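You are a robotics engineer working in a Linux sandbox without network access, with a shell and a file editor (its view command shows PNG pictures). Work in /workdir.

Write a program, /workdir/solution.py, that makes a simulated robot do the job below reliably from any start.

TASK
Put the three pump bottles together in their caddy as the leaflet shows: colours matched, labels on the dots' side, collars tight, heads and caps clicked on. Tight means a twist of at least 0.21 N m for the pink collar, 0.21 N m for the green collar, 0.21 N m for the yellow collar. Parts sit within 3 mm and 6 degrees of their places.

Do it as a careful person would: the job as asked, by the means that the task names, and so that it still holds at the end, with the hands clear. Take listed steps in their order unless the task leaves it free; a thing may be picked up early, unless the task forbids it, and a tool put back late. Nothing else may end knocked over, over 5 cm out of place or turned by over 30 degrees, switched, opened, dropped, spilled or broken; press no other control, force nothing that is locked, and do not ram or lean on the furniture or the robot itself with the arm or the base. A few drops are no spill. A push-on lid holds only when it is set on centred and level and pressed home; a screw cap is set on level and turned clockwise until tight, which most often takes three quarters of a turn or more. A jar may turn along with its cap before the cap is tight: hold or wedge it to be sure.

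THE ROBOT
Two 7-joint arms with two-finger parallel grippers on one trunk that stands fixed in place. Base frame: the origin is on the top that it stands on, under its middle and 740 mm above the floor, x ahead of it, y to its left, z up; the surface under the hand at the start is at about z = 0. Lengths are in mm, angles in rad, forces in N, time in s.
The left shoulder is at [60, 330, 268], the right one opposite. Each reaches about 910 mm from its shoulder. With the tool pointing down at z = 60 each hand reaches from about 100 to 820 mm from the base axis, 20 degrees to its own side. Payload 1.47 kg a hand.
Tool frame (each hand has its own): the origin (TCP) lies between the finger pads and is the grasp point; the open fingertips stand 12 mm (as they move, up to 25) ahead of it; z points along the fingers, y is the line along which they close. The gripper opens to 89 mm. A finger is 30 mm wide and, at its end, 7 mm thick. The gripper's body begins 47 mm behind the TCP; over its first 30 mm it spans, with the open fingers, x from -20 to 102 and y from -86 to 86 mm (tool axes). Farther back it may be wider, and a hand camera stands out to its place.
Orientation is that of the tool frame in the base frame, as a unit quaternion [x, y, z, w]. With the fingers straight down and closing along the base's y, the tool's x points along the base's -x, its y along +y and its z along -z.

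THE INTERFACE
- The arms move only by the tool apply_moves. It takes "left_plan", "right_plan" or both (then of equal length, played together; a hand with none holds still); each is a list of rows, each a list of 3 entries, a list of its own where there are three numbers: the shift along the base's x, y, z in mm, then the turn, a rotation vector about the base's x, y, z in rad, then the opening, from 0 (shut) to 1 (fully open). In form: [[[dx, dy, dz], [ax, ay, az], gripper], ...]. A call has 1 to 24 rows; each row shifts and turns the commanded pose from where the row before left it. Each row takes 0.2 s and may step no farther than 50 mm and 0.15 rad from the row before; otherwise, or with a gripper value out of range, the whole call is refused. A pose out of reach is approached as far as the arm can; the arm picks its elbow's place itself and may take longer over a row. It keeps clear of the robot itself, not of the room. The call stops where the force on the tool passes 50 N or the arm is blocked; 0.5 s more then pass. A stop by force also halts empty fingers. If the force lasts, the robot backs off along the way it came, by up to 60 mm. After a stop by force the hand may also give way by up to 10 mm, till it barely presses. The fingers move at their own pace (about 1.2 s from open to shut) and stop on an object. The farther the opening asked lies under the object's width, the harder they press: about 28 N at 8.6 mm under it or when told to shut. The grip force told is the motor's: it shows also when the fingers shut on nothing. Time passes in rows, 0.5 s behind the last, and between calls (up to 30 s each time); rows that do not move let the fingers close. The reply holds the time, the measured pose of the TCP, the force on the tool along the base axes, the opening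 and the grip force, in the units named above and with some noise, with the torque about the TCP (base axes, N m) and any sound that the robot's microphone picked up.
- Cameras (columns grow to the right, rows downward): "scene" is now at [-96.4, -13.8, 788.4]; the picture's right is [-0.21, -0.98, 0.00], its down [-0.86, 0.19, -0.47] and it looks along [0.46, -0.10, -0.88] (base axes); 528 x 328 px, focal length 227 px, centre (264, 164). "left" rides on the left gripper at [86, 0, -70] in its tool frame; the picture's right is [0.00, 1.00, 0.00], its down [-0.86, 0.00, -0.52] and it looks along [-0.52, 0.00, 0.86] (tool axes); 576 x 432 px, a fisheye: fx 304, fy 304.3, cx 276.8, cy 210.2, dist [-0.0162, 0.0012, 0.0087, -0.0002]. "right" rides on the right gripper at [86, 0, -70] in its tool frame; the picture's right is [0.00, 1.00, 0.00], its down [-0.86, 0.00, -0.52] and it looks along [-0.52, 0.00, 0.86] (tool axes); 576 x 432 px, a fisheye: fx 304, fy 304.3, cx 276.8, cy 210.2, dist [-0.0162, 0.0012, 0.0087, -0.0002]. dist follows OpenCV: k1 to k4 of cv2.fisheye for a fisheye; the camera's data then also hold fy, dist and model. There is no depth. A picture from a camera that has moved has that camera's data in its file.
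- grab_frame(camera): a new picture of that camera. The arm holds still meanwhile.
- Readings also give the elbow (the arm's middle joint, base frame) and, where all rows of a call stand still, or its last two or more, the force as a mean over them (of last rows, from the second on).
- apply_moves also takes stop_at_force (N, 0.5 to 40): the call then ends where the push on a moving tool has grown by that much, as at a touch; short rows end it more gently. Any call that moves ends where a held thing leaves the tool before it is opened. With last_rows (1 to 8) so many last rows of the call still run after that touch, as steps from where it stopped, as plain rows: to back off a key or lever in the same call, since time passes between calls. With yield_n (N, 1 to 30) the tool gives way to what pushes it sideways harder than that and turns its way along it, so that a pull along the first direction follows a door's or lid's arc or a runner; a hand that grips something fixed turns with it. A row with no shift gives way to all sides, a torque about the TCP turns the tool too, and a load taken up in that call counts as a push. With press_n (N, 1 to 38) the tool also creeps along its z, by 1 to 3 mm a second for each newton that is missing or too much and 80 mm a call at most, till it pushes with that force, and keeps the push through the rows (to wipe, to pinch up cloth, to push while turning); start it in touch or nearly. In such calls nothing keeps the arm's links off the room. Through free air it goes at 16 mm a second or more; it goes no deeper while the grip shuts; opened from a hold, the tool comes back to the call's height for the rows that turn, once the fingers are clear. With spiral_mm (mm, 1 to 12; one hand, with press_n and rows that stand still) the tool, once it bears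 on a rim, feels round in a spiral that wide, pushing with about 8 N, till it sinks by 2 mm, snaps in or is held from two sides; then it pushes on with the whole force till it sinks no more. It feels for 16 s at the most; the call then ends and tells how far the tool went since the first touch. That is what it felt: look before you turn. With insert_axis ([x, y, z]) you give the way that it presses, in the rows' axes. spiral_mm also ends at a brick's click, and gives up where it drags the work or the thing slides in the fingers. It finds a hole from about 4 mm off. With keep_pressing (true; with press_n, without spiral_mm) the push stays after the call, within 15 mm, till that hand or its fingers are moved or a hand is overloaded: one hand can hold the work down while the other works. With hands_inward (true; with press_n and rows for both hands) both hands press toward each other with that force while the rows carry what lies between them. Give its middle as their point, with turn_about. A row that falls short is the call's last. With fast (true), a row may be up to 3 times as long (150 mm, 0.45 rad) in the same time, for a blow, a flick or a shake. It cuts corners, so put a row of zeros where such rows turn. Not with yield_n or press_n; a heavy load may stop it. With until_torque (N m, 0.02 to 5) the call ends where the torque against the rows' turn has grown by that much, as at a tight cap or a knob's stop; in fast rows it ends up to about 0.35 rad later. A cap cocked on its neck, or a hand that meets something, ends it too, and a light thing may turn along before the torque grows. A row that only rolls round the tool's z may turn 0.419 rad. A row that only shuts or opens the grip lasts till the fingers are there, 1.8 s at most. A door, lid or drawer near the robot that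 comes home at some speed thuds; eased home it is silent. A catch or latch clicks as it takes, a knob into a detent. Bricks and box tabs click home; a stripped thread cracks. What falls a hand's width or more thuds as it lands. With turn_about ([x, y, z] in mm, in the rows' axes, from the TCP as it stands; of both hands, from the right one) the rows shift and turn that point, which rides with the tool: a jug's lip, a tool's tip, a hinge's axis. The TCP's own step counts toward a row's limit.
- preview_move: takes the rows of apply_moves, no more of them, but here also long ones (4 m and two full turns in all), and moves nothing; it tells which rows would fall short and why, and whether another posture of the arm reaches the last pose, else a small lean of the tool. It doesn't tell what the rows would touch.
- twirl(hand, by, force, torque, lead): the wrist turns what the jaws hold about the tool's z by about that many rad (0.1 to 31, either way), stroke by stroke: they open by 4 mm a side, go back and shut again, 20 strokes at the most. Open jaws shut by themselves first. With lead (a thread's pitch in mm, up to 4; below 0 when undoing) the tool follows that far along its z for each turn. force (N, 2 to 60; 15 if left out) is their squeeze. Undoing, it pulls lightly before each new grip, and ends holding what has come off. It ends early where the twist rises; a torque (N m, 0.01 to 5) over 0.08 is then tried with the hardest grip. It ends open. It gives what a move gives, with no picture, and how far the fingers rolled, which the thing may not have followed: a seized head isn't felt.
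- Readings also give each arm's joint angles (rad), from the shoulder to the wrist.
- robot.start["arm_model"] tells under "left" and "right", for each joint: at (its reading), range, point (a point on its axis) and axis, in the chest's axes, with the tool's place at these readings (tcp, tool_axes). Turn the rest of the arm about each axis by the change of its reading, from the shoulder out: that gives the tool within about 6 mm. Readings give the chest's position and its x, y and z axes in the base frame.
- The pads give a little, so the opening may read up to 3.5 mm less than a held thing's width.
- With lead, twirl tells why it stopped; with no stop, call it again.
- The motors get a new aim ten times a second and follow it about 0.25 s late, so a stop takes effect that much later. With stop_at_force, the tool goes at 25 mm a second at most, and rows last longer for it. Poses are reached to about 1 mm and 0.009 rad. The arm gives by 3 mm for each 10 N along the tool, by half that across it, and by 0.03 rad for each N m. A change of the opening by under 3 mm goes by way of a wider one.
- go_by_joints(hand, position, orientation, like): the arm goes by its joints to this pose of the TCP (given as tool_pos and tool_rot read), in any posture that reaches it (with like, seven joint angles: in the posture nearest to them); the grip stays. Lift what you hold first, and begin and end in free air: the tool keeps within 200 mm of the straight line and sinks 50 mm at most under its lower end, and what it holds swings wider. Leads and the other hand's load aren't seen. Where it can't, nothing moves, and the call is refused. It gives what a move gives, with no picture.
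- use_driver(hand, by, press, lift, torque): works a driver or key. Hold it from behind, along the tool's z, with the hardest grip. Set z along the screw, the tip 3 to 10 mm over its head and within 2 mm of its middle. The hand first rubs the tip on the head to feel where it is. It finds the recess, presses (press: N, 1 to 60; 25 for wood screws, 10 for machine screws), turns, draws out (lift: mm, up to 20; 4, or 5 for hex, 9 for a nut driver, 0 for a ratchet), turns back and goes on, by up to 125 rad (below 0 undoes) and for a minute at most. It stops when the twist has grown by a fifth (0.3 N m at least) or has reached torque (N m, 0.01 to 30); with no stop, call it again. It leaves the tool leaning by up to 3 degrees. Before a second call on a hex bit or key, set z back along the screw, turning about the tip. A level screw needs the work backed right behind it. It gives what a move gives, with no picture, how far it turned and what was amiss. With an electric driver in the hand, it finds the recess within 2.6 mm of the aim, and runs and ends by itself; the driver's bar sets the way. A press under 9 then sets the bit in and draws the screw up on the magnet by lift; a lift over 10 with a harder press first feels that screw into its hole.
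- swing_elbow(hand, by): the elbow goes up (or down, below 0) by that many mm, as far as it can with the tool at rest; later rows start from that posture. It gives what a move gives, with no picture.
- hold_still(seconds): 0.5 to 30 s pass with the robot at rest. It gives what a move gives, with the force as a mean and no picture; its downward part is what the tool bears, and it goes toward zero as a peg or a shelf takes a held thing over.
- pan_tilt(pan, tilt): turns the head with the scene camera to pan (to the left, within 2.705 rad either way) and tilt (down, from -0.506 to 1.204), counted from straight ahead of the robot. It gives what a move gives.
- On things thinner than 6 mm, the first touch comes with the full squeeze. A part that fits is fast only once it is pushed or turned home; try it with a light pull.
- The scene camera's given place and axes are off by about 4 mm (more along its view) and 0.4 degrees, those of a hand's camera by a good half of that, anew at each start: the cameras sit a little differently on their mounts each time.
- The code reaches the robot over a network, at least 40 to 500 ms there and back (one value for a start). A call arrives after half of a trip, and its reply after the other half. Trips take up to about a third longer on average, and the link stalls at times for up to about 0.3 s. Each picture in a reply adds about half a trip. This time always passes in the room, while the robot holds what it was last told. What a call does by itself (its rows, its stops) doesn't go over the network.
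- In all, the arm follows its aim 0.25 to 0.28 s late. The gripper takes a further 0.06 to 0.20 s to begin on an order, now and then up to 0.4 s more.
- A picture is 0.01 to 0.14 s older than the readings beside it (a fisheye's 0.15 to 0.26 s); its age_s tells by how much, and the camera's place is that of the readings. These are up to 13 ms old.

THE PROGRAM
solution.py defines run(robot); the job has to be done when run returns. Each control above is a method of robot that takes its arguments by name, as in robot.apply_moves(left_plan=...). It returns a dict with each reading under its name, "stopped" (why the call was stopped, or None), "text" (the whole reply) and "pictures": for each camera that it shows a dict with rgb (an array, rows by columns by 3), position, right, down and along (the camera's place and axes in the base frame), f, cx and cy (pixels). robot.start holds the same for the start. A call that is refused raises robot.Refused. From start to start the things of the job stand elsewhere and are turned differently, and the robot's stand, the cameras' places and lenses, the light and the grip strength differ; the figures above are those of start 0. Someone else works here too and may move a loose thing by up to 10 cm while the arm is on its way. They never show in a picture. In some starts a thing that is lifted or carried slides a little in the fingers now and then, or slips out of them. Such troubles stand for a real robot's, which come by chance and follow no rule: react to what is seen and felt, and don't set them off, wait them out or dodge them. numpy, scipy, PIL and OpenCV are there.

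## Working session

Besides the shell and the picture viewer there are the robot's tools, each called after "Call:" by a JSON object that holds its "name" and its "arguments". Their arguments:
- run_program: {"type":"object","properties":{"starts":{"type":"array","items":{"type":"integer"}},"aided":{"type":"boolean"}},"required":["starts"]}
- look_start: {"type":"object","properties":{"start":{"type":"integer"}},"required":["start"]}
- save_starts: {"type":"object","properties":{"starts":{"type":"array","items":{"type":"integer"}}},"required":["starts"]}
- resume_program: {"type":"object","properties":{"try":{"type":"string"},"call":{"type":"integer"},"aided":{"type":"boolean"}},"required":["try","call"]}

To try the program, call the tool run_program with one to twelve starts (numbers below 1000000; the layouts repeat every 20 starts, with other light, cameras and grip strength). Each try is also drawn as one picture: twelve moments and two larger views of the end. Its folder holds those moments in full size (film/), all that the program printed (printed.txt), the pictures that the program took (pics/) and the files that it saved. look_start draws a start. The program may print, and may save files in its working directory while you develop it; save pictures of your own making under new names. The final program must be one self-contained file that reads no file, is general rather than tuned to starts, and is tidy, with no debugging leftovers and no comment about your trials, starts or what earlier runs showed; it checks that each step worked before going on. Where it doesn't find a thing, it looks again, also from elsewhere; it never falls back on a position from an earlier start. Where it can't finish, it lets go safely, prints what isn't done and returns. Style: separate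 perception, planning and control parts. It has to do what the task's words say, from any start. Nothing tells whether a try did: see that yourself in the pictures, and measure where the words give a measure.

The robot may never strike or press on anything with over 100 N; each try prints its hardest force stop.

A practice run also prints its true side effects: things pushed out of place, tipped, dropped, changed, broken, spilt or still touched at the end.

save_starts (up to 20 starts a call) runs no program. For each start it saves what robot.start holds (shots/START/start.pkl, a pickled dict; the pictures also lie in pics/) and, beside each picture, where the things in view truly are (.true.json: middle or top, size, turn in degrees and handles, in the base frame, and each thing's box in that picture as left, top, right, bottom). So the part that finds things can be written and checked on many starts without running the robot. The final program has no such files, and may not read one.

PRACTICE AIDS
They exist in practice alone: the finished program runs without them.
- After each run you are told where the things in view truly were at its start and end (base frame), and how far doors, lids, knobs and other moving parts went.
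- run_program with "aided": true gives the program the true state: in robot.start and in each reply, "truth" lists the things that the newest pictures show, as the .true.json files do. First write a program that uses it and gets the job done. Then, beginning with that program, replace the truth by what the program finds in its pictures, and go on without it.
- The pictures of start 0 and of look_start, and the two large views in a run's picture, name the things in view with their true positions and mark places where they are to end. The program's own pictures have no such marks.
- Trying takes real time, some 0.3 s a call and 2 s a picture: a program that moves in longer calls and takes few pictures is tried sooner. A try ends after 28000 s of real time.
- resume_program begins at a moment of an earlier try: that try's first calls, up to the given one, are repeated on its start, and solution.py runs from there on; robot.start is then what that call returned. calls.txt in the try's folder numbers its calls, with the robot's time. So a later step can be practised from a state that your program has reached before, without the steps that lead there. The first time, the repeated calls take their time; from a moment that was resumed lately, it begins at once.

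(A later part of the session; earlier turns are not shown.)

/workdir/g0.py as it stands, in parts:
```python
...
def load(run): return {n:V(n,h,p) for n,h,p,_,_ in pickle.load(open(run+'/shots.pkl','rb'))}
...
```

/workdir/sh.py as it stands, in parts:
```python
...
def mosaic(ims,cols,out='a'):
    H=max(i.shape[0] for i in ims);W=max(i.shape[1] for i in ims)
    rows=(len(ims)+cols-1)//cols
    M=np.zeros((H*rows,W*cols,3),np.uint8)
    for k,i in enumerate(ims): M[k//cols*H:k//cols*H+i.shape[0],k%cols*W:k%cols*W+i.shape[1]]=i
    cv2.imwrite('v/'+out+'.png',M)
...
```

```bash
cd /workdir && ls -la && cat kin0.py g0.py geo_fit.py sh.py tr.py
```

```text
total 88
drwxr-xr-x  8 agent agent 4096 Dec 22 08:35 .
drwxr-xr-x 22 root  root  4096 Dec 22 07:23 ..
-rw-r--r--  1 agent agent 4012 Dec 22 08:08 exp0.py
-rw-r--r--  1 agent agent 2062 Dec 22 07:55 g0.py
-rw-r--r--  1 agent agent 7032 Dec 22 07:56 geo_fit.py
-rw-r--r--  1 agent agent  639 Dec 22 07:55 k.py
-rw-r--r--  1 agent agent 1312 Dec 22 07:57 kin0.py
-rw-r--r--  1 agent agent 1614 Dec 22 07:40 lib0.py
-rw-r--r--  1 agent agent  824 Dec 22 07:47 m.py
-rw-r--r--  1 agent agent  347 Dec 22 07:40 mos.py
drwxr-xr-x  2 agent agent 4096 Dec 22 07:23 pics
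drwxr-xr-x 23 agent agent 4096 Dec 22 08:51 runs
-rw-r--r--  1 agent agent  931 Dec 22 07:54 sh.py
drwxr-xr-x 22 agent agent 4096 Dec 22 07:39 shots
-rw-r--r--  1 agent agent 8699 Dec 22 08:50 solution.py
drwxr-xr-x  2 agent agent 4096 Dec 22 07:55 src
drwxr-xr-x  3 agent agent 4096 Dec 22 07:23 start0
-rw-r--r--  1 agent agent  571 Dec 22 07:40 tr.py
drwxr-xr-x  2 agent agent 4096 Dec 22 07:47 v
class Kin:
    def __init__(s,m,chest):
        s.at=np.array(m['at']); s.lim=np.array(m['range']); s.pt=np.array(m['point'])+chest; a=np.array(m['axis']); s.ax=a/np.linalg.norm(a,axis=1)[:,None]
        s.tcp=np.array(m['tcp'])+chest; s.R0=Rot.from_matrix(np.array(m['tool_axes']).T).as_matrix()
    def fk(s,q):
        R=np.eye(3);t=np.zeros(3);P=[];A=[]; Rs=Rot.from_rotvec(s.ax*(q-s.at)[:,None]).as_matrix()
        for p,a,Ri in zip(s.pt,s.ax,Rs):
            P.append(R@p+t);A.append(R@a); t=t+R@(p-Ri@p); R=R@Ri
        return R@s.tcp+t,R@s.R0,np.array(P),np.array(A)
    def step(s,q,p,R,n=4,w=None,rest=None):
        q=np.array(q,float)
        for _ in range(n):
            t,Rq,P,A=s.fk(q); J=np.r_[np.cross(A,t-P).T/300,A.T]; e=np.r_[(p-t)/300,Rot.from_matrix(R@Rq.T).as_rotvec()]
            k=np.linalg.norm(e)
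            if k>.4: e*=.4/k
            Ji=J.T@np.linalg.inv(J@J.T+1e-4*np.eye(6)); dq=Ji@e
            if rest is not None: z=np.zeros(7); z[[2,4]]=-.3*q[[2,4]]; dq+=z-Ji@(J@z)
            q+=dq
        return q
    def natural(s,p,R):
        d=p-s.pt[0]; a=np.arctan2(d[1],d[0]); sg=s.ax[0,2]; best=None
        for q7 in(-2,0,2):
            q=s.step([a*sg,0,0,2,0,1.3,q7],p,R,30,rest=1); q[6]=(q[6]+np.pi)%(2*np.pi)-np.pi
            if np.linalg.norm(s.fk(q)[0]-p)<1: return q
import pickle,numpy as np,cv2
from scipy.spatial.transform import Rotation as Rot
from scipy.optimize import least_squares
from sh import mosaic
np.set_printoptions(precision=2,suppress=True,linewidth=200)
def rv(v): return Rot.from_rotvec(v).as_matrix()
class V:
    def __init__(s,n,h,p):
        s.n=n;s.h=h;s.p=p;s.rgb=p['rgb'].astype(np.float32);s.R0=np.array([p['right'],p['down'],p['along']]).T;s.t0=np.array(p['position']);s.cal(np.zeros(6))
    def cal(s,c): s.R=s.R0@rv(c[:3]/100); s.t=s.t0+s.R0@c[3:]
    def proj(s,P):
        c=(P-s.t)@s.R; r=np.hypot(c[...,0],c[...,1])+1e-9; th=np.arctan2(r,c[...,2]); k=s.p['dist']; t2=th*th
        d=th*(1+t2*(k[0]+t2*(k[1]+t2*(k[2]+t2*k[3]))))/r
        return np.stack([s.p['f']*d*c[...,0]+s.p['cx'],s.p['fy']*d*c[...,1]+s.p['cy']],-1)
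    def ray(s,uv):
        uv=np.array(uv,float); x=(uv[...,0]-s.p['cx'])/s.p['f']; y=(uv[...,1]-s.p['cy'])/s.p['fy']; d=np.hypot(x,y)+1e-9; th=d.copy(); k=s.p['dist']
        for _ in range(8): t2=th*th; th=d/(1+t2*(k[0]+t2*(k[1]+t2*(k[2]+t2*k[3]))))
        return np.stack([np.sin(th)*x/d,np.sin(th)*y/d,np.cos(th)],-1)@s.R.T
    def ortho(s,o,a,b,w,h,res):
        X,Y=np.meshgrid(np.arange(0,w,res),np.arange(0,h,res)); P=np.array(o)+X[...,None]*np.array(a)+Y[...,None]*np.array(b)
        uv=s.proj(P).astype(np.float32); return cv2.remap(s.p['rgb'],uv[...,0],uv[...,1],cv2.INTER_CUBIC)[...,::-1].copy()
def load(run): return {n:V(n,h,p) for n,h,p,_,_ in pickle.load(open(run+'/shots.pkl','rb'))}
def grid(im,res,x0,y0,step=10,sx=1,sy=-1):
    for k in range(-40,60):
        x=int(round((k*step-x0)*sx/res)); y=int(round((k*step-y0)*sy/res))
        if 0<=x<im.shape[1]: cv2.line(im,(x,0),(x,8),(0,255,255),1); cv2.putText(im,str(k*step),(x-8,20),0,0.33,(0,255,255),1); 
        if 0<=y<im.shape[0]: cv2.line(im,(0,y),(8,y),(0,255,255),1); cv2.putText(im,str(k*step),(10,y+3),0,0.33,(0,255,255),1)
        for j in range(-40,60):
            y2=int(round((j*step-y0)*sy/res))
            if 0<=x<im.shape[1] and 0<=y2<im.shape[0]: im[y2,x]=(0,255,255)
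    return im
from g0 import *
from scipy.spatial import ConvexHull
W=load('runs/004_start15')
def lathe(prof,n=40,c=(0,0)):
    a=np.arange(n)*2*np.pi/n
    return np.vstack([np.c_[c[0]+r*np.cos(a),c[1]+r*np.sin(a),np.full(n,z)] for r,z in prof])
def rbox(hx,hy,r,zs,c=(0,0)):
    P=[]
    for q,(sx,sy) in enumerate([(1,1),(-1,1),(-1,-1),(1,-1)]):
        for a in np.linspace(0,np.pi/2,5)+q*np.pi/2: P.append((sx,sy,np.cos(a),np.sin(a)))
    P=np.array(P)
    return np.vstack([np.c_[c[0]+P[:,0]*(hx-r)+(r-i)*P[:,2],c[1]+P[:,1]*(hy-r)+(r-i)*P[:,3],np.full(len(P),z)] for z,i in zs])
G=dict(bw=23,br=3.5,bh=83,bc=1.,rr=17.3,rh=89,nr=11.2,nh=106,cr=15.5,ch=18,cc=1.,hr=8.5,hh=15,hc=.7,zr=2.7,zl=14.5,zz=11,kr=19.3,kh=64,kc=1.5,kb=19.5,pl=5.7,pb=-32,pk=-25,pf=10.5,pt=2,pu=6.4,ph=18,
  dl=114,dw=38,dr=10,dh=40,pp=75,pw=23.8,pw2=23.8,bias=0.)
def shape(kind,g):
    if kind=='bottle': return [rbox(g['bw'],g['bw'],g['br'],[(0,g['bc']),(g['bc'],0),(g['bh']-g['bc'],0),(g['bh'],g['bc'])]),lathe([(g['rr'],g['bh']),(g['rr'],g['rh'])]),lathe([(g['nr'],g['rh']),(g['nr'],g['nh'])])]
    if kind=='collar': return [lathe([(g['cr'],0),(g['cr'],g['ch']-g['cc']),(g['cr']-g['cc'],g['ch'])])]
    if kind=='head':
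        n=lathe([(g['zr'],6),(g['zr'],g['zl'])],16); return [lathe([(g['hr'],0),(g['hr'],g['hh']-g['hc']),(g['hr']-g['hc'],g['hh'])]),np.c_[n[:,0],-n[:,2],n[:,1]+g['zz']]]
    if kind=='cap': return [lathe([(g['kb'],0),(g['kb'],8)]),lathe([(g['kr'],8),(g['kr'],g['kh']-g['kc']),(g['kr']-g['kc'],g['kh'])])]
    if kind=='pump': return [lathe([(3,g['pb']),(g['pl'],g['pk']),(g['pl'],0)]),lathe([(g['pf'],0),(g['pf'],g['pt'])]),lathe([(g['pu'],g['pt']),(g['pu'],g['ph'])])]
    if kind=='caddy': return [rbox(g['dl'],g['dw'],g['dr'],[(g['dh'],0)])]+[rbox(g['pw'],g['pw2'],1,[(g['dh'],0)],(k*g['pp'],0)) for k in(-1,0,1)]
def feat(rgb,col):
    L=np.log(rgb+10); u=L[...,0]-L[...,1]; v=L[...,2]-L[...,1]
    return {'pink':.9*u+.45*v,'green':-u*.9-.2*v,'yellow':(-v+.4*u)*.7}[col]
def outline(v,S,union=True,step=2.0):
    c=np.vstack(S).mean(0); z=c-v.t; dist=np.linalg.norm(z); z/=dist; x=np.cross(z,[.3,.9,.1]); x/=np.linalg.norm(x); B=np.c_[x,np.cross(z,x),z]
    H=[];out=[]
    for P in S:
        q=(P-v.t)@B; q=q[:,:2]/q[:,2:]*304; i=cv2.convexHull(q.astype(np.float32),returnPoints=False)[:,0]; H.append((q[i],i))
    for k,(q,i) in enumerate(H):
        e=np.roll(q,-1,0)-q; l=np.linalg.norm(e,axis=1); cum=np.r_[0,np.cumsum(l)]; s=np.arange(0,cum[-1],step); j=np.searchsorted(cum,s,'right')-1; f=(s-cum[j])/l[j]
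        p=q[j]+f[:,None]*e[j]; ok=np.ones(len(p),bool)
        for m,(q2,_) in enumerate(H):
            if m==k or not union: continue
            e2=np.roll(q2,-1,0)-q2; n2=np.c_[e2[:,1],-e2[:,0]]/(np.linalg.norm(e2,axis=1)[:,None]+1e-9)
            ok&=(p@n2.T-(q2*n2).sum(1)).max(1)>2
        out.append((k,i[j][ok],np.roll(i,-1)[j][ok],f[ok]))
    return out
def pts(S,o): return np.vstack([S[k][i]*(1-f[:,None])+S[k][j]*f[:,None] for k,i,j,f in o])
def tang(S,o): return np.vstack([S[k][j]-S[k][i] for k,i,j,f in o])
def measure(v,P,T,col,L,thr):
    uv=v.proj(P); t=v.proj(P+T/np.linalg.norm(T,axis=1)[:,None]*.1)-uv; t/=np.linalg.norm(t,axis=1)[:,None]; n=np.c_[t[:,1],-t[:,0]]
    s=np.arange(-L-4,L+4.1,.5); q=(uv[:,None]+s[None,:,None]*n[:,None]).astype(np.float32)
    C=cv2.remap(v.rgb,q[...,0],q[...,1],cv2.INTER_LINEAR); N=np.arange(len(P))
    if col:
        F=np.maximum(feat(C,col),0); sc=(F[:,2:-14]+F[:,4:-12])/2-(F[:,12:-4]+F[:,14:-2])/2
    else:
        F=np.log(C.mean(2)+10); sc=abs(F[:,6:-10]-F[:,10:-6])
    k=(sc*(1-.3*(s[8:-8]/L)**2)).argmax(1); ok=sc[N,k]>thr; k=k+8
    idx=k[:,None]+np.arange(-7,8); Wd=C[N[:,None],idx]; ci=Wd[:,:3].mean(1); co=Wd[:,-3:].mean(1); d=ci-co
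    al=np.clip(((Wd-co[:,None])*d[:,None]).sum(2)/((d*d).sum(1)[:,None]+1e-6),-.2,1.2)
    e=s[k]+(al[:,2:-2].sum(1)-5.5)*.5
    ok&=(uv[:,1]<385)&(uv[:,1]>6)&(uv[:,0]>25)&(uv[:,0]<550)&(co.max(1)>45)&(ci.max(1)>35)&(np.linalg.norm(d,axis=1)>12)&(abs(e-s[k])<1.2)
    ok&=~((uv[:,1]>255)&(abs(uv[:,0]-277)>95))
    return uv+e[:,None]*n,n,ok
d2r=np.pi/180
O={'yb':('bottle','yellow',[488,320,8,162],['b0','b1','b2','b3']),'gb':('bottle','green',[641,333,0,-74],['b2']),
 'yc':('collar','yellow',[291,-49,0,0],['cal0.0','cal1.2','cal2.4','calb','calc','cald','cale','post','caddytop2']),
 'ph':('head','pink',[207,-65,0,161],['calb','calc','cald','cale','post','cal1.2','cal2.4']),'yh':('head','yellow',[220,-132,0,138],['calb','calc','cald','cale','cal1.2']),
 'pk':('cap','pink',[218,120,0,0],['c0','c1','post','calc','cal1.2']),'yk':('cap','yellow',[299,114,0,0],['c0','c1','c2','calc','cal1.2']),
 'gp':('pump','green',[463,-220,116,0],['rack0','rack1','rack2']),'yp':('pump','yellow',[463,-290,116,0],['rack0','rack1','rack2']),'pp':('pump','pink',[463,-360,116,0],['rack1','rack2']),
 'cd':('caddy',None,[395,0,0,-90],['cal0.0','cal1.2','cal2.4','caddytop','caddytop2','cald','cale','c0','c1','c2'])}
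gk=list(G); x0=np.r_[np.zeros(12),[G[k] for k in gk],np.concatenate([O[o][2] for o in O])].astype(float)
sig=np.r_[[.5]*3,[3]*3,[.5]*3,[3]*3,[2]*len(gk),[1,1,.3,3]*len(O)]
def unpack(x):
    for v in W.values(): v.cal(x[:6] if v.h=='left' else x[6:12])
    g=dict(zip(gk,x[12:])); S={}
    for i,o in enumerate(O):
        p=x[12+len(gk)+4*i:][:4]; R=rv([0,0,p[3]*d2r]); S[o]=[s@R.T+p[:3] for s in shape(O[o][0],g)]
    return g,S
x=x0.copy()
for it,L in enumerate([9,7,5,3,2,2]):
    g,S=unpack(x); M=[]
    for o in O:
        for n in O[o][3]:
            v=W[n]; ol=outline(v,S[o],O[o][0]!='caddy'); P=pts(S[o],ol)
            e,nn,ok=measure(v,P,tang(S[o],ol),O[o][1],L,.12 if O[o][0] in('cap','caddy') else .3); M.append((o,n,ol,e[ok],nn[ok],ok))
    def res(x,split=False):
        g,S=unpack(x); r=[((W[n].proj(pts(S[o],ol)[ok])-e)*nn).sum(1)+(g['bias'] if O[o][1] else 0) for o,n,ol,e,nn,ok in M]
        return r if split else np.concatenate(r)
    for _ in range(3):
        r=res(x); J=np.array([(res(x+np.eye(len(x))[i]*.01)-r)/.01 for i in range(len(x))]).T
        w=1/(1+(r/(L/4))**2)**2/.6**2; H=J.T@(J*w[:,None])+np.diag(sig**-2.); x=x-np.linalg.solve(H,J.T@(w*r)+(x-x0)/sig**2)
    print(it,len(r),np.median(abs(r)))
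sd=np.sqrt(np.diag(np.linalg.inv(H)))
print(x[:12],sd[:12]); print(' '.join(f'{k}={a:.2f}({b:.1f})' for k,a,b in zip(gk,x[12:],sd[12:])))
for i,o in enumerate(O): print(o,x[12+len(gk)+4*i:][:4],O[o][2])
print(' '.join(f'{m[0]}/{m[1]}:{len(r)},{np.median(abs(r)) if len(r) else 0:.2f}' for m,r in zip(M,res(x,True))))
g,S=unpack(x); ims=[]
for o,n in[('yb','b3'),('yb','b1'),('yc','cale'),('ph','cald'),('ph','calb'),('yk','c2'),('yp','rack2'),('yp','rack1'),('cd','caddytop'),('cd','cal1.2')]:
    v=W[n]; uv=v.proj(pts(S[o],outline(v,S[o],o!='cd'))); c=(uv.max(0)+uv.min(0))/2; k=380/(np.ptp(uv,axis=0).max()+10); A=np.array([[k,0,190-k*c[0]],[0,k,190-k*c[1]]])
    im=cv2.warpAffine(v.p['rgb'][...,::-1],A,(380,380),flags=cv2.INTER_CUBIC)
    for p in uv@A[:,:2].T+A[:,2]: cv2.circle(im,(int(round(p[0])),int(round(p[1]))),0,(255,255,0),1)
    ims.append(im)
mosaic(ims,5)
import sys,pickle,cv2,numpy as np
# sh.py run scale cols names...
def mosaic(ims,cols,out='a'):
    H=max(i.shape[0] for i in ims);W=max(i.shape[1] for i in ims)
    rows=(len(ims)+cols-1)//cols
    M=np.zeros((H*rows,W*cols,3),np.uint8)
    for k,i in enumerate(ims): M[k//cols*H:k//cols*H+i.shape[0],k%cols*W:k%cols*W+i.shape[1]]=i
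    cv2.imwrite('v/'+out+'.png',M)
if __name__=='__main__':
    S=pickle.load(open(sys.argv[1]+'/shots.pkl','rb')); sc=float(sys.argv[2]); cols=int(sys.argv[3]); ims=[]
    for n in sys.argv[4:]:
        crop=None
        if '@' in n: n,c=n.split('@'); crop=list(map(int,c.split(',')))
        s=[s for s in S if s[0]==n][0]; im=s[2]['rgb'][...,::-1]
        if crop: im=im[crop[1]:crop[3],crop[0]:crop[2]]
        im=np.ascontiguousarray(cv2.resize(im[::-1,::-1],None,fx=sc,fy=sc,interpolation=cv2.INTER_CUBIC)); cv2.putText(im,n,(3,12),0,0.45,(0,255,255),1); ims.append(im)
    mosaic(ims,cols)
import json,glob
def truth(s):
    T={}
    for c in ['scene','right','left']:
        for t in json.load(open(f'shots/{s}/pics/000_{c}.true.json'))['things']:
            T[t['name']]=t
    return T
if __name__=='__main__':
    keys=set()
    for s in range(20):
        T=truth(s)
        print('---',s,len(T))
        for n in sorted(T,key=lambda n:n.split(' ',1)[::-1]):
            t=T[n]; keys|=set(t)
            print('  %-18s'%n,[int(x) for x in t['centre']],[int(x) for x in t['size']],int(t['yaw']),t['tilt'],[int(x) for x in t['foot_top_z']])
    print(keys)
```

```bash
cd /workdir && cat solution.py exp0.py lib0.py && ls runs && python3 tr.py | head -60
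```

```text
import numpy as np, cv2, pickle, math
from scipy.spatial.transform import Rotation as Rot
def RZ(a): return Rot.from_rotvec([0,0,a]).as_matrix()
def RY(a): return Rot.from_rotvec([0,a,0]).as_matrix()
def RX(a): return Rot.from_rotvec([a,0,0]).as_matrix()
DOWN=np.diag([-1.,1,-1])
class Arm:
    def __init__(s,robot):
        s.r=robot; s.last=robot.start; s.shots=[]
        s.p={h:np.array(robot.start[h+'_tool_pos'],float) for h in('left','right')}
        s.R={h:Rot.from_quat(robot.start[h+'_tool_rot']).as_matrix() for h in('left','right')}
        s.g={h:1.0 for h in('left','right')}
    def sync(s,h):
        s.p[h]=np.array(s.last[h+'_tool_pos'],float); s.R[h]=Rot.from_quat(s.last[h+'_tool_rot']).as_matrix()
    def go(s,h,p=None,R=None,g=None,step=45,**kw):
        p=s.p[h] if p is None else np.array(p,float); R=s.R[h] if R is None else R
        if g is not None: s.g[h]=g
        d=p-s.p[h]; w=Rot.from_matrix(R@s.R[h].T).as_rotvec()
        n=max(1,math.ceil(np.linalg.norm(d)/step),math.ceil(np.linalg.norm(w)/0.14))
        k=n
        while k>0:
            m=min(k,24); k-=m
            s.last=s.r.apply_moves(**{h+'_plan':[[(d/n).tolist(),(w/n).tolist(),s.g[h]]]*m},**kw)
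            if s.last['stopped']: print('STOP',s.last['stopped']); s.sync(h); return s.last
        s.p[h]=p; s.R[h]=R
        return s.last
    def shot(s,c,name=None):
        r=s.r.grab_frame(camera=c); pic=r['pictures'][c]
        s.shots.append((name,c,pic,r.get('truth'),{k:v for k,v in r.items() if k not in('pictures','text','truth')})); return pic
    def save(s): pickle.dump(s.shots,open('shots.pkl','wb'))
class Kin:
    def __init__(s,m,chest):
        s.at=np.array(m['at']); s.lim=np.array(m['range']); s.pt=np.array(m['point'])+chest; a=np.array(m['axis']); s.ax=a/np.linalg.norm(a,axis=1)[:,None]
        s.tcp=np.array(m['tcp'])+chest; s.R0=Rot.from_matrix(np.array(m['tool_axes']).T).as_matrix()
    def fk(s,q):
        R=np.eye(3);t=np.zeros(3);P=[];A=[]; Rs=Rot.from_rotvec(s.ax*(q-s.at)[:,None]).as_matrix()
        for p,a,Ri in zip(s.pt,s.ax,Rs):
            P.append(R@p+t);A.append(R@a); t=t+R@(p-Ri@p); R=R@Ri
        return R@s.tcp+t,R@s.R0,np.array(P),np.array(A)
    def step(s,q,p,R,n=4,w=None,rest=None):
        q=np.array(q,float)
        for _ in range(n):
            t,Rq,P,A=s.fk(q); J=np.r_[np.cross(A,t-P).T/300,A.T]; e=np.r_[(p-t)/300,Rot.from_matrix(R@Rq.T).as_rotvec()]
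            k=np.linalg.norm(e)
            if k>.4: e*=.4/k
            Ji=J.T@np.linalg.inv(J@J.T+1e-4*np.eye(6)); dq=Ji@e
            if rest is not None: z=np.zeros(7); z[[2,4]]=-.3*q[[2,4]]; dq+=z-Ji@(J@z)
            q+=dq
        return q
    def natural(s,p,R):
        d=p-s.pt[0]; a=np.arctan2(d[1],d[0]); sg=s.ax[0,2]; best=None
        for q7 in(-2,0,2):
            q=s.step([a*sg,0,0,2,0,1.3,q7],p,R,30,rest=1); q[6]=(q[6]+np.pi)%(2*np.pi)-np.pi
            if np.linalg.norm(s.fk(q)[0]-p)<1: return q
MODEL={'left': {'at': [1.29521, -0.53337, -0.81926, 2.04657, -0.38223, 1.48493, -2.55656], 'range': [[-3.05433, 3.05433], [-2.02458, 2.05949], [-3.05433, 3.05433], [-0.05236, 3.15905], [-3.05433, 3.05433], [-1.65806, 3.10669], [-3.05433, 3.05433]], 'point': [[60.0, 330.0, 0.0], [60.0, 330.0, 0.0], [19.5, 473.3, 252.3], [64.8, 454.1, 270.6], [370.4, 286.3, 312.8], [370.4, 286.3, 312.8], [433.7, 244.4, 215.8]], 'axis': [[0.0, 0.0, -1.0], [0.9623, 0.2722, 0.0], [0.1384, -0.4892, -0.8611], [0.4857, 0.7912, -0.3715], [-0.8306, 0.5502, 0.0858], [0.5522, 0.8337, 0.0001], [0.0, 0.0, 1.0]], 'slides': [False, False, False, False, False, False, False], 'tcp': [433.7, 244.4, 66.0], 'tool_axes': [[-1.0, 0.0, 0.0], [0.0, 1.0, 0.0], [0.0, 0.0, -1.0]]}, 'right': {'at': [0.68522, -0.21642, -0.01239, 2.05652, -0.00279, 1.30167, -2.46772], 'range': [[-3.05433, 3.05433], [-2.02458, 2.05949], [-3.05433, 3.05433], [-0.05236, 3.15905], [-3.05433, 3.05433], [-1.65806, 3.10669], [-3.05433, 3.05433]], 'point': [[60.0, -330.0, 0.0], [60.0, -330.0, 0.0], [11.3, -369.8, 286.2], [51.4, -337.9, 297.5], [325.6, -119.2, 281.1], [325.6, -119.2, 281.1], [385.0, -71.7, 184.1]], 'axis': [[0.0, 0.0, 1.0], [-0.6329, 0.7743, 0.0], [-0.1663, -0.1359, 0.9767], [-0.6235, 0.7818, 0.0027], [0.7532, 0.6016, -0.266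], [-0.624, 0.7814, 0.0], [0.0, 0.0, -1.0]], 'slides': [False, False, False, False, False, False, False], 'tcp': [385.0, -71.7, 34.3], 'tool_axes': [[-1.0, 0.0, 0.0], [0.0, 1.0, 0.0], [0.0, 0.0, -1.0]]}}
np.set_printoptions(precision=2,suppress=True,linewidth=200)
LOG=open('log.txt','w')
def log(*a): print(*a,file=LOG,flush=True)
D=lambda yaw,tilt=0: RZ(yaw)@RY(-tilt)@DOWN
class X(Arm):
    def __init__(s,robot):
        super().__init__(robot)
        if 'arm_model' in robot.start: m=robot.start['arm_model']
        else: m=MODEL
        s.K={h:Kin(m[h],np.array([0,0,268.])) for h in('left','right')}; s.T={}; s.upd(robot.start)
    def upd(s,r):
        for t in r.get('truth') or []: s.T[t['name']]=t
    def rep(s,h,tag,*names):
        l=s.last; s.upd(l)
        extra={k:v for k,v in l.items() if not(k.startswith('left_') or k.startswith('right_') or k.startswith('chest') or k.startswith('head') or 'joints allow' in k or k in('text','truth','pictures','time_s')) and v is not None and not k.startswith('stopped in')}
        if extra.get('stopped'): extra['stopped']=extra['stopped'].split('; the commanded')[0].replace('the force on the tool changed by as much as was asked','FORCE')
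        log(tag,l['time_s'],l[h+'_tool_pos'],'F',l[h+'_wrist_force'],'M',l[h+'_moment'],'w',l[h+'_grip_width'],l[h+'_finger_force'],extra,*[(s.T[n]['centre'],s.T[n]['yaw'],s.T[n]['tilt']) for n in names])
    def jump(s,h,p,R):
        p=np.array(p,float); q=s.K[h].natural(p,R)
        s.last=s.r.go_by_joints(hand=h,position=p.tolist(),orientation=Rot.from_matrix(R).as_quat().tolist(),like=q.tolist()); s.p[h]=p;s.R[h]=R
    def rows(s,h,rows,**kw):
        s.last=s.r.apply_moves(**{h+'_plan':[[list(map(float,a)),list(map(float,b)),s.g[h]] for a,b in rows]},**kw); return s.last
    def still(s,h,n=2,**kw): return s.rows(h,[([0,0,0],[0,0,0])]*n,**kw)
    def fine(s,h,p,R=None):
        R=s.R[h] if R is None else R
        s.go(h,p,R); s.still(h)
        e=np.array(p)-s.last[h+'_tool_pos']; w=Rot.from_matrix(R@Rot.from_quat(s.last[h+'_tool_rot']).as_matrix().T).as_rotvec()
        if np.linalg.norm(e)>.4 or np.linalg.norm(w)>.004:
            s.rows(h,[(e,w),([0,0,0],[0,0,0])]); log('   fine',e,w*1000,'->',np.array(p)-s.last[h+'_tool_pos'])
    def grip(s,h,w): s.g[h]=w/89; s.still(h,1)
    def down(s,h,d,f,step=5):
        n=math.ceil(d/step); s.rows(h,[([0,0,-d/n],[0,0,0])]*n,stop_at_force=f); s.sync(h)
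    def pic(s,h,n):
        s.shot(h,n); s.shots[-1][4].update({k:v for k,v in s.last.items() if k not in('pictures','text','truth')}); s.save()
        for t in s.shots[-1][3] or []: s.T[t['name']]=t
    def P(s,n): return np.array(s.T[n]['centre'])
    def Y(s,n): return np.radians(s.T[n]['yaw'])
SURVEY=[(430,-100,-0.1),(330,-160,-1.2),(520,-330,-2.2),(400,-520,-1.9),(210,-560,-3.3),(230,-130,-3.3),(420,-330,1.57)]
def run(robot):
    A=X(robot); Z=np.array([0,0,1.]); O=[0,0,0]
    up={h+'_plan':[[[0,0,(345-A.p[h][2])/4],O,1]]*4 for h in('left','right')}
    A.last=robot.apply_moves(**up)
    for h in('left','right'): A.sync(h)
    A.jump('left',[300,560,345],D(2.4))
    def j(h,p,y):
        try: A.jump(h,p,D(y)); return True
        except robot.Refused as e: log('refused',h,p,y,e)
    for h,s in(('right',1),('left',-1)):
        for i,(x,y,a) in enumerate(SURVEY):
            if j(h,[x,y*s,345],a*s): A.still(h,1); A.pic(h,'s%s%d'%(h[0],i)); log(h,i,A.last['time_s'],A.last[h+'_joint angles'])
        c=A.P('bottle caddy'); b=np.arctan2(c[1]+330*s,c[0]-60)
        for i,a in enumerate((1.9,3.14,4.4)):
            a=b+a*s; p=np.array([c[0],c[1],185])+30*np.array([np.cos(a),np.sin(a),0])
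            if i==0: j(h,[p[0],p[1],300],a)
            A.go(h,p,D(a)); A.still(h,2); A.pic(h,'c%s%d'%(h[0],i))
        for n in ([k+' pump head' for k in('pink','green','yellow')] if s==1 else ['yellow travel cap']):
            if n not in A.T: continue
            c=A.P(n); r=np.hypot(c[0]-60,c[1]+330*s)
            if r<200 or (c[0]>450 and abs(c[1])<330): continue
            a=np.arctan2(c[1]+330*s,c[0]-60)+1.57*s
            A.go(h,A.p[h]*[1,1,0]+Z*300); p=c*[1,1,0]+Z*185
            if not j(h,p+Z*115,a): continue
            A.go(h,p); A.still(h,2); A.pic(h,n+'0'); A.go(h,p+70*np.array([np.cos(a),np.sin(a),0])); A.still(h,2); A.pic(h,n+'1')
        A.go(h,A.p[h]*[1,1,0]+Z*345); j(h,[300,-560*s,345],-2.4*s)
    log([t for n,t in A.T.items() if n.split()[0] not in('pink','green','yellow')])
    pickle.dump(A.T,open('truth.pkl','wb'))
MODEL={'left': {'at': [1.29521, -0.53337, -0.81926, 2.04657, -0.38223, 1.48493, -2.55656], 'range': [[-3.05433, 3.05433], [-2.02458, 2.05949], [-3.05433, 3.05433], [-0.05236, 3.15905], [-3.05433, 3.05433], [-1.65806, 3.10669], [-3.05433, 3.05433]], 'point': [[60.0, 330.0, 0.0], [60.0, 330.0, 0.0], [19.5, 473.3, 252.3], [64.8, 454.1, 270.6], [370.4, 286.3, 312.8], [370.4, 286.3, 312.8], [433.7, 244.4, 215.8]], 'axis': [[0.0, 0.0, -1.0], [0.9623, 0.2722, 0.0], [0.1384, -0.4892, -0.8611], [0.4857, 0.7912, -0.3715], [-0.8306, 0.5502, 0.0858], [0.5522, 0.8337, 0.0001], [0.0, 0.0, 1.0]], 'slides': [False, False, False, False, False, False, False], 'tcp': [433.7, 244.4, 66.0], 'tool_axes': [[-1.0, 0.0, 0.0], [0.0, 1.0, 0.0], [0.0, 0.0, -1.0]]}, 'right': {'at': [0.68522, -0.21642, -0.01239, 2.05652, -0.00279, 1.30167, -2.46772], 'range': [[-3.05433, 3.05433], [-2.02458, 2.05949], [-3.05433, 3.05433], [-0.05236, 3.15905], [-3.05433, 3.05433],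 [-1.65806, 3.10669], [-3.05433, 3.05433]], 'point': [[60.0, -330.0, 0.0], [60.0, -330.0, 0.0], [11.3, -369.8, 286.2], [51.4, -337.9, 297.5], [325.6, -119.2, 281.1], [325.6, -119.2, 281.1], [385.0, -71.7, 184.1]], 'axis': [[0.0, 0.0, 1.0], [-0.6329, 0.7743, 0.0], [-0.1663, -0.1359, 0.9767], [-0.6235, 0.7818, 0.0027], [0.7532, 0.6016, -0.266], [-0.624, 0.7814, 0.0], [0.0, 0.0, -1.0]], 'slides': [False, False, False, False, False, False, False], 'tcp': [385.0, -71.7, 34.3], 'tool_axes': [[-1.0, 0.0, 0.0], [0.0, 1.0, 0.0], [0.0, 0.0, -1.0]]}}
np.set_printoptions(precision=2,suppress=True,linewidth=200)
LOG=open('log.txt','w')
def log(*a): print(*a,file=LOG,flush=True)
D=lambda yaw,tilt=0: RZ(yaw)@RY(-tilt)@DOWN
class X(Arm):
    def __init__(s,robot):
        super().__init__(robot)
        if 'arm_model' in robot.start: m=robot.start['arm_model']
        else: m=MODEL
        s.K={h:Kin(m[h],np.array([0,0,268.])) for h in('left','right')}; s.T={}; s.upd(robot.start)
    def upd(s,r):
        for t in r.get('truth') or []: s.T[t['name']]=t
    def rep(s,h,tag,*names):
        l=s.last; s.upd(l)
        extra={k:v for k,v in l.items() if not(k.startswith('left_') or k.startswith('right_') or k.startswith('chest') or k.startswith('head') or 'joints allow' in k or k in('text','truth','pictures','time_s')) and v is not None and not k.startswith('stopped in')}
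        if extra.get('stopped'): extra['stopped']=extra['stopped'].split('; the commanded')[0].replace('the force on the tool changed by as much as was asked','FORCE')
        log(tag,l['time_s'],l[h+'_tool_pos'],'F',l[h+'_wrist_force'],'M',l[h+'_moment'],'w',l[h+'_grip_width'],l[h+'_finger_force'],extra,*[(s.T[n]['centre'],s.T[n]['yaw'],s.T[n]['tilt']) for n in names])
    def jump(s,h,p,R):
        p=np.array(p,float); q=s.K[h].natural(p,R)
        s.last=s.r.go_by_joints(hand=h,position=p.tolist(),orientation=Rot.from_matrix(R).as_quat().tolist(),like=q.tolist()); s.p[h]=p;s.R[h]=R
    def rows(s,h,rows,**kw):
        s.last=s.r.apply_moves(**{h+'_plan':[[list(map(float,a)),list(map(float,b)),s.g[h]] for a,b in rows]},**kw); return s.last
    def still(s,h,n=2,**kw): return s.rows(h,[([0,0,0],[0,0,0])]*n,**kw)
    def fine(s,h,p,R=None):
        R=s.R[h] if R is None else R
        s.go(h,p,R); s.still(h)
        e=np.array(p)-s.last[h+'_tool_pos']; w=Rot.from_matrix(R@Rot.from_quat(s.last[h+'_tool_rot']).as_matrix().T).as_rotvec()
        if np.linalg.norm(e)>.4 or np.linalg.norm(w)>.004:
            s.rows(h,[(e,w),([0,0,0],[0,0,0])]); log('   fine',e,w*1000,'->',np.array(p)-s.last[h+'_tool_pos'])
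    def grip(s,h,w): s.g[h]=w/89; s.still(h,1)
    def down(s,h,d,f,step=5):
        n=math.ceil(d/step); s.rows(h,[([0,0,-d/n],[0,0,0])]*n,stop_at_force=f); s.sync(h)
    def pic(s,h,n):
        s.shot(h,n); s.shots[-1][4].update({k:v for k,v in s.last.items() if k not in('pictures','text','truth')}); s.save()
        for t in s.shots[-1][3] or []: s.T[t['name']]=t
    def P(s,n): return np.array(s.T[n]['centre'])
    def Y(s,n): return np.radians(s.T[n]['yaw'])
import numpy as np, cv2, pickle, math
from scipy.spatial.transform import Rotation as Rot
def RZ(a): return Rot.from_rotvec([0,0,a]).as_matrix()
def RY(a): return Rot.from_rotvec([0,a,0]).as_matrix()
def RX(a): return Rot.from_rotvec([a,0,0]).as_matrix()
DOWN=np.diag([-1.,1,-1])
class Arm:
    def __init__(s,robot):
        s.r=robot; s.last=robot.start; s.shots=[]
        s.p={h:np.array(robot.start[h+'_tool_pos'],float) for h in('left','right')}
        s.R={h:Rot.from_quat(robot.start[h+'_tool_rot']).as_matrix() for h in('left','right')}
        s.g={h:1.0 for h in('left','right')}
    def sync(s,h):
        s.p[h]=np.array(s.last[h+'_tool_pos'],float); s.R[h]=Rot.from_quat(s.last[h+'_tool_rot']).as_matrix()
    def go(s,h,p=None,R=None,g=None,step=45,**kw):
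        p=s.p[h] if p is None else np.array(p,float); R=s.R[h] if R is None else R
        if g is not None: s.g[h]=g
        d=p-s.p[h]; w=Rot.from_matrix(R@s.R[h].T).as_rotvec()
        n=max(1,math.ceil(np.linalg.norm(d)/step),math.ceil(np.linalg.norm(w)/0.14))
        k=n
        while k>0:
            m=min(k,24); k-=m
            s.last=s.r.apply_moves(**{h+'_plan':[[(d/n).tolist(),(w/n).tolist(),s.g[h]]]*m},**kw)
            if s.last['stopped']: print('STOP',s.last['stopped']); s.sync(h); return s.last
        s.p[h]=p; s.R[h]=R
        return s.last
    def shot(s,c,name=None):
        r=s.r.grab_frame(camera=c); pic=r['pictures'][c]
        s.shots.append((name,c,pic,r.get('truth'),{k:v for k,v in r.items() if k not in('pictures','text','truth')})); return pic
    def save(s): pickle.dump(s.shots,open('shots.pkl','wb'))
002_start1
003_start1
004_start15
005_start1
005_start15
006_start15
007_start15
008_start15
009_start15
010_start100
010_start101
010_start103
010_start104
010_start105
010_start106
010_start110
010_start111
010_start112
010_start113
010_start117
010_start119
--- 0 16
  green bottle       [605, 148, 53] [46, 46, 106] 63 0 [0, 106]
  pink bottle        [353, 59, 61] [46, 46, 106] -163 0 [8, 114]
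  yellow bottle      [390, 181, 61] [46, 46, 106] -113 0 [8, 114]
  bottle caddy       [344, -35, 20] [228, 76, 40] -179 0 [0, 40]
  green collar       [436, -268, 17] [31, 31, 18] 33 0 [8, 26]
  pink collar        [422, -208, 9] [31, 31, 18] -14 0 [0, 18]
  yellow collar      [325, -124, 9] [31, 31, 18] 24 0 [0, 18]
  green pump         [448, -321, 83] [21, 21, 125] -90 0 [20, 145]
  pink pump          [448, -461, 83] [21, 21, 125] -90 0 [20, 145]
  yellow pump        [448, -391, 83] [21, 21, 125] -90 0 [20, 145]
  green pump head    [152, -468, 8] [17, 23, 15] -163 0 [0, 15]
  pink pump head     [568, -396, 8] [17, 23, 15] -151 0 [0, 15]
  yellow pump head   [330, -202, 8] [17, 23, 15] 178 0 [0, 15]
  green travel cap   [528, 141, 32] [39, 39, 64] -129 0 [0, 64]
  pink travel cap    [193, 302, 32] [39, 39, 64] -38 0 [0, 64]
  yellow travel cap  [412, 374, 32] [39, 39, 64] 88 0 [0, 64]
--- 1 16
  green bottle       [583, 348, 53] [46, 46, 106] 5 0 [0, 106]
  pink bottle        [410, 166, 61] [46, 46, 106] 162 0 [8, 114]
  yellow bottle      [262, 448, 53] [46, 46, 106] -180 0 [0, 106]
  bottle caddy       [395, 0, 20] [228, 76, 40] -90 0 [0, 40]
  green collar       [180, -366, 9] [31, 31, 18] 179 0 [0, 18]
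  pink collar        [252, 16, 9] [31, 31, 18] -23 0 [0, 18]
  yellow collar      [260, -296, 17] [31, 31, 18] -101 0 [8, 26]
  green pump         [463, -220, 83] [21, 21, 125] -90 0 [20, 145]
  pink pump          [463, -360, 83] [21, 21, 125] -90 0 [20, 145]
  yellow pump        [463, -290, 83] [21, 21, 125] -90 0 [20, 145]
  green pump head    [464, -13, 8] [17, 23, 15] -58 0 [0, 15]
  pink pump head     [338, -331, 16] [17, 23, 15] -174 0 [8, 23]
  yellow pump head   [367, -287, 16] [17, 23, 15] -118 0 [8, 23]
  green travel cap   [122, 122, 32] [39, 39, 64] 36 0 [0, 64]
  pink travel cap    [253, -53, 32] [39, 39, 64] 155 0 [0, 64]
  yellow travel cap  [194, 317, 19] [39, 39, 64] 88 90 [-4, 43]
--- 2 16
  green bottle       [209, 308, 61] [46, 46, 106] 110 0 [8, 114]
  pink bottle        [328, 178, 61] [46, 46, 106] 59 0 [8, 114]
  yellow bottle      [69, 157, 53] [46, 46, 106] -167 0 [0, 106]
  bottle caddy       [305, 10, 20] [228, 76, 40] -101 0 [0, 40]
  green collar       [130, -33, 9] [31, 31, 18] -174 0 [0, 18]
  pink collar        [456, -357, 9] [31, 31, 18] 120 0 [0, 18]
  yellow collar      [387, -462, 9] [31, 31, 18] 53 0 [0, 18]
  green pump         [344, -222, 83] [21, 21, 125] -91 0 [20, 145]
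  pink pump          [340, -362, 83] [21, 21, 125] -91 0 [20, 145]
  yellow pump        [342, -292, 83] [21, 21, 125] -91 0 [20, 145]
  green pump head    [188, 23, 8] [17, 23, 15] 108 0 [0, 15]
  pink pump head     [247, -368, 16] [17, 23, 15] -25 0 [8, 23]
  yellow pump head   [216, -232, 16] [17, 23, 15] -15 0 [8, 23]
  green travel cap   [173, 118, 32] [39, 39, 64] -6 0 [0, 64]
  pink travel cap    [292, 486, 32] [39, 39, 64] 177 0 [0, 64]
  yellow travel cap  [442, 383, 19] [39, 39, 64] -84 90 [-4, 43]
--- 3 16
  green bottle       [337, 358, 53] [46, 46, 106] -162 0 [0, 106]
  pink bottle        [317, 199, 61] [46, 46, 106] -22 0 [8, 114]
  yellow bottle      [385, 65, 61] [46, 46, 106] -33 0 [8, 114]
  bottle caddy       [317, -128, 20] [228, 76, 40] 42 0 [0, 40]
  green collar       [282, -354, 17] [31, 31, 18] 27 0 [8, 26]
  pink collar        [293, -510, 17] [31, 31, 18] -152 0 [8, 26]
  yellow collar      [311, -287, 9] [31, 31, 18] 103 0 [0, 18]
  green pump         [380, -374, 83] [21, 21, 125] -83 0 [20, 145]Traceback (most recent call last):
  File "/workdir/tr.py", line 15, in <module>
    print('  %-18s'%n,[int(x) for x in t['centre']],[int(x) for x in t['size']],int(t['yaw']),t['tilt'],[int(x) for x in t['foot_top_z']])
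    ~~~~~^^^^^^^^^^^^^^^^^^^^^^^^^^^^^^^^^^^^^^^^^^^^^^^^^^^^^^^^^^^^^^^^^^^^^^^^^^^^^^^^^^^^^^^^^^^^^^^^^^^^^^^^^^^^^^^^^^^^^^^^^^^^^^^^^
BrokenPipeError: [Errno 32] Broken pipe
```

```bash
cd /workdir && python3 - <<'E'
import pickle,cv2,numpy as np
from sh import mosaic
S=pickle.load(open('runs/010_start103/shots.pkl','rb'))
print([s[0] for s in S])
ims=[]
for n,h,p,_,_ in S:
    if n[0]=='s' and n[1] in 'rl':
        im=np.ascontiguousarray(p['rgb'][::-1,::-1,::-1]); im=cv2.resize(im,None,fx=.7,fy=.7,interpolation=cv2.INTER_AREA); cv2.putText(im,n,(3,12),0,0.45,(0,255,255),1); ims.append(im)
mosaic(ims,4)
print({k:v for k,v in S[0][2].items() if k!='rgb'})
st=pickle.load(open('shots/3/start.pkl','rb'))
print(st.keys()); print({k:v for k,v in st['pictures']['scene'].items() if k!='rgb'})
E
```

```text
['sr0', 'sr1', 'sr2', 'sr3', 'sr4', 'sr5', 'sr6', 'cr0', 'cr1', 'cr2', 'sl0', 'sl1', 'sl2', 'sl3', 'sl4', 'sl5', 'sl6', 'cl0', 'cl1', 'cl2', 'yellow travel cap0', 'yellow travel cap1']
{'position': array([344.3, -92.1, 415.8]), 'right': array([ 0.0963,  0.9954, -0.0017]), 'down': array([ 0.851 , -0.0815,  0.5188]), 'along': array([ 0.5163, -0.0513, -0.8549]), 'f': 304.0, 'cx': 276.8, 'cy': 210.2, 'fy': 304.3, 'dist': array([-0.0162,  0.0012,  0.0087, -0.0002]), 'model': 'fisheye', 'age_s': 0.167}
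dict_keys(['stopped', 'text', 'time_s', 'left_tool_pos', 'left_tool_rot', 'left_wrist_force', 'left_moment', 'left_grip_width', 'left_finger_force', 'left_joint angles', 'left_elbow', 'right_tool_pos', 'right_tool_rot', 'right_wrist_force', 'right_moment', 'right_grip_width', 'right_finger_force', 'right_joint angles', 'right_elbow', 'chest position', 'chest axes', 'head pan, tilt', 'pictures', 'arm_model'])
{'position': array([-97.2, -16. , 788. ]), 'right': array([-0.2466, -0.9691,  0.    ]), 'down': array([-0.8566,  0.218 , -0.4677]), 'along': array([ 0.4533, -0.1153, -0.8839]), 'f': 195.6, 'cx': 264.0, 'cy': 164.0, 'age_s': 0.119}
```

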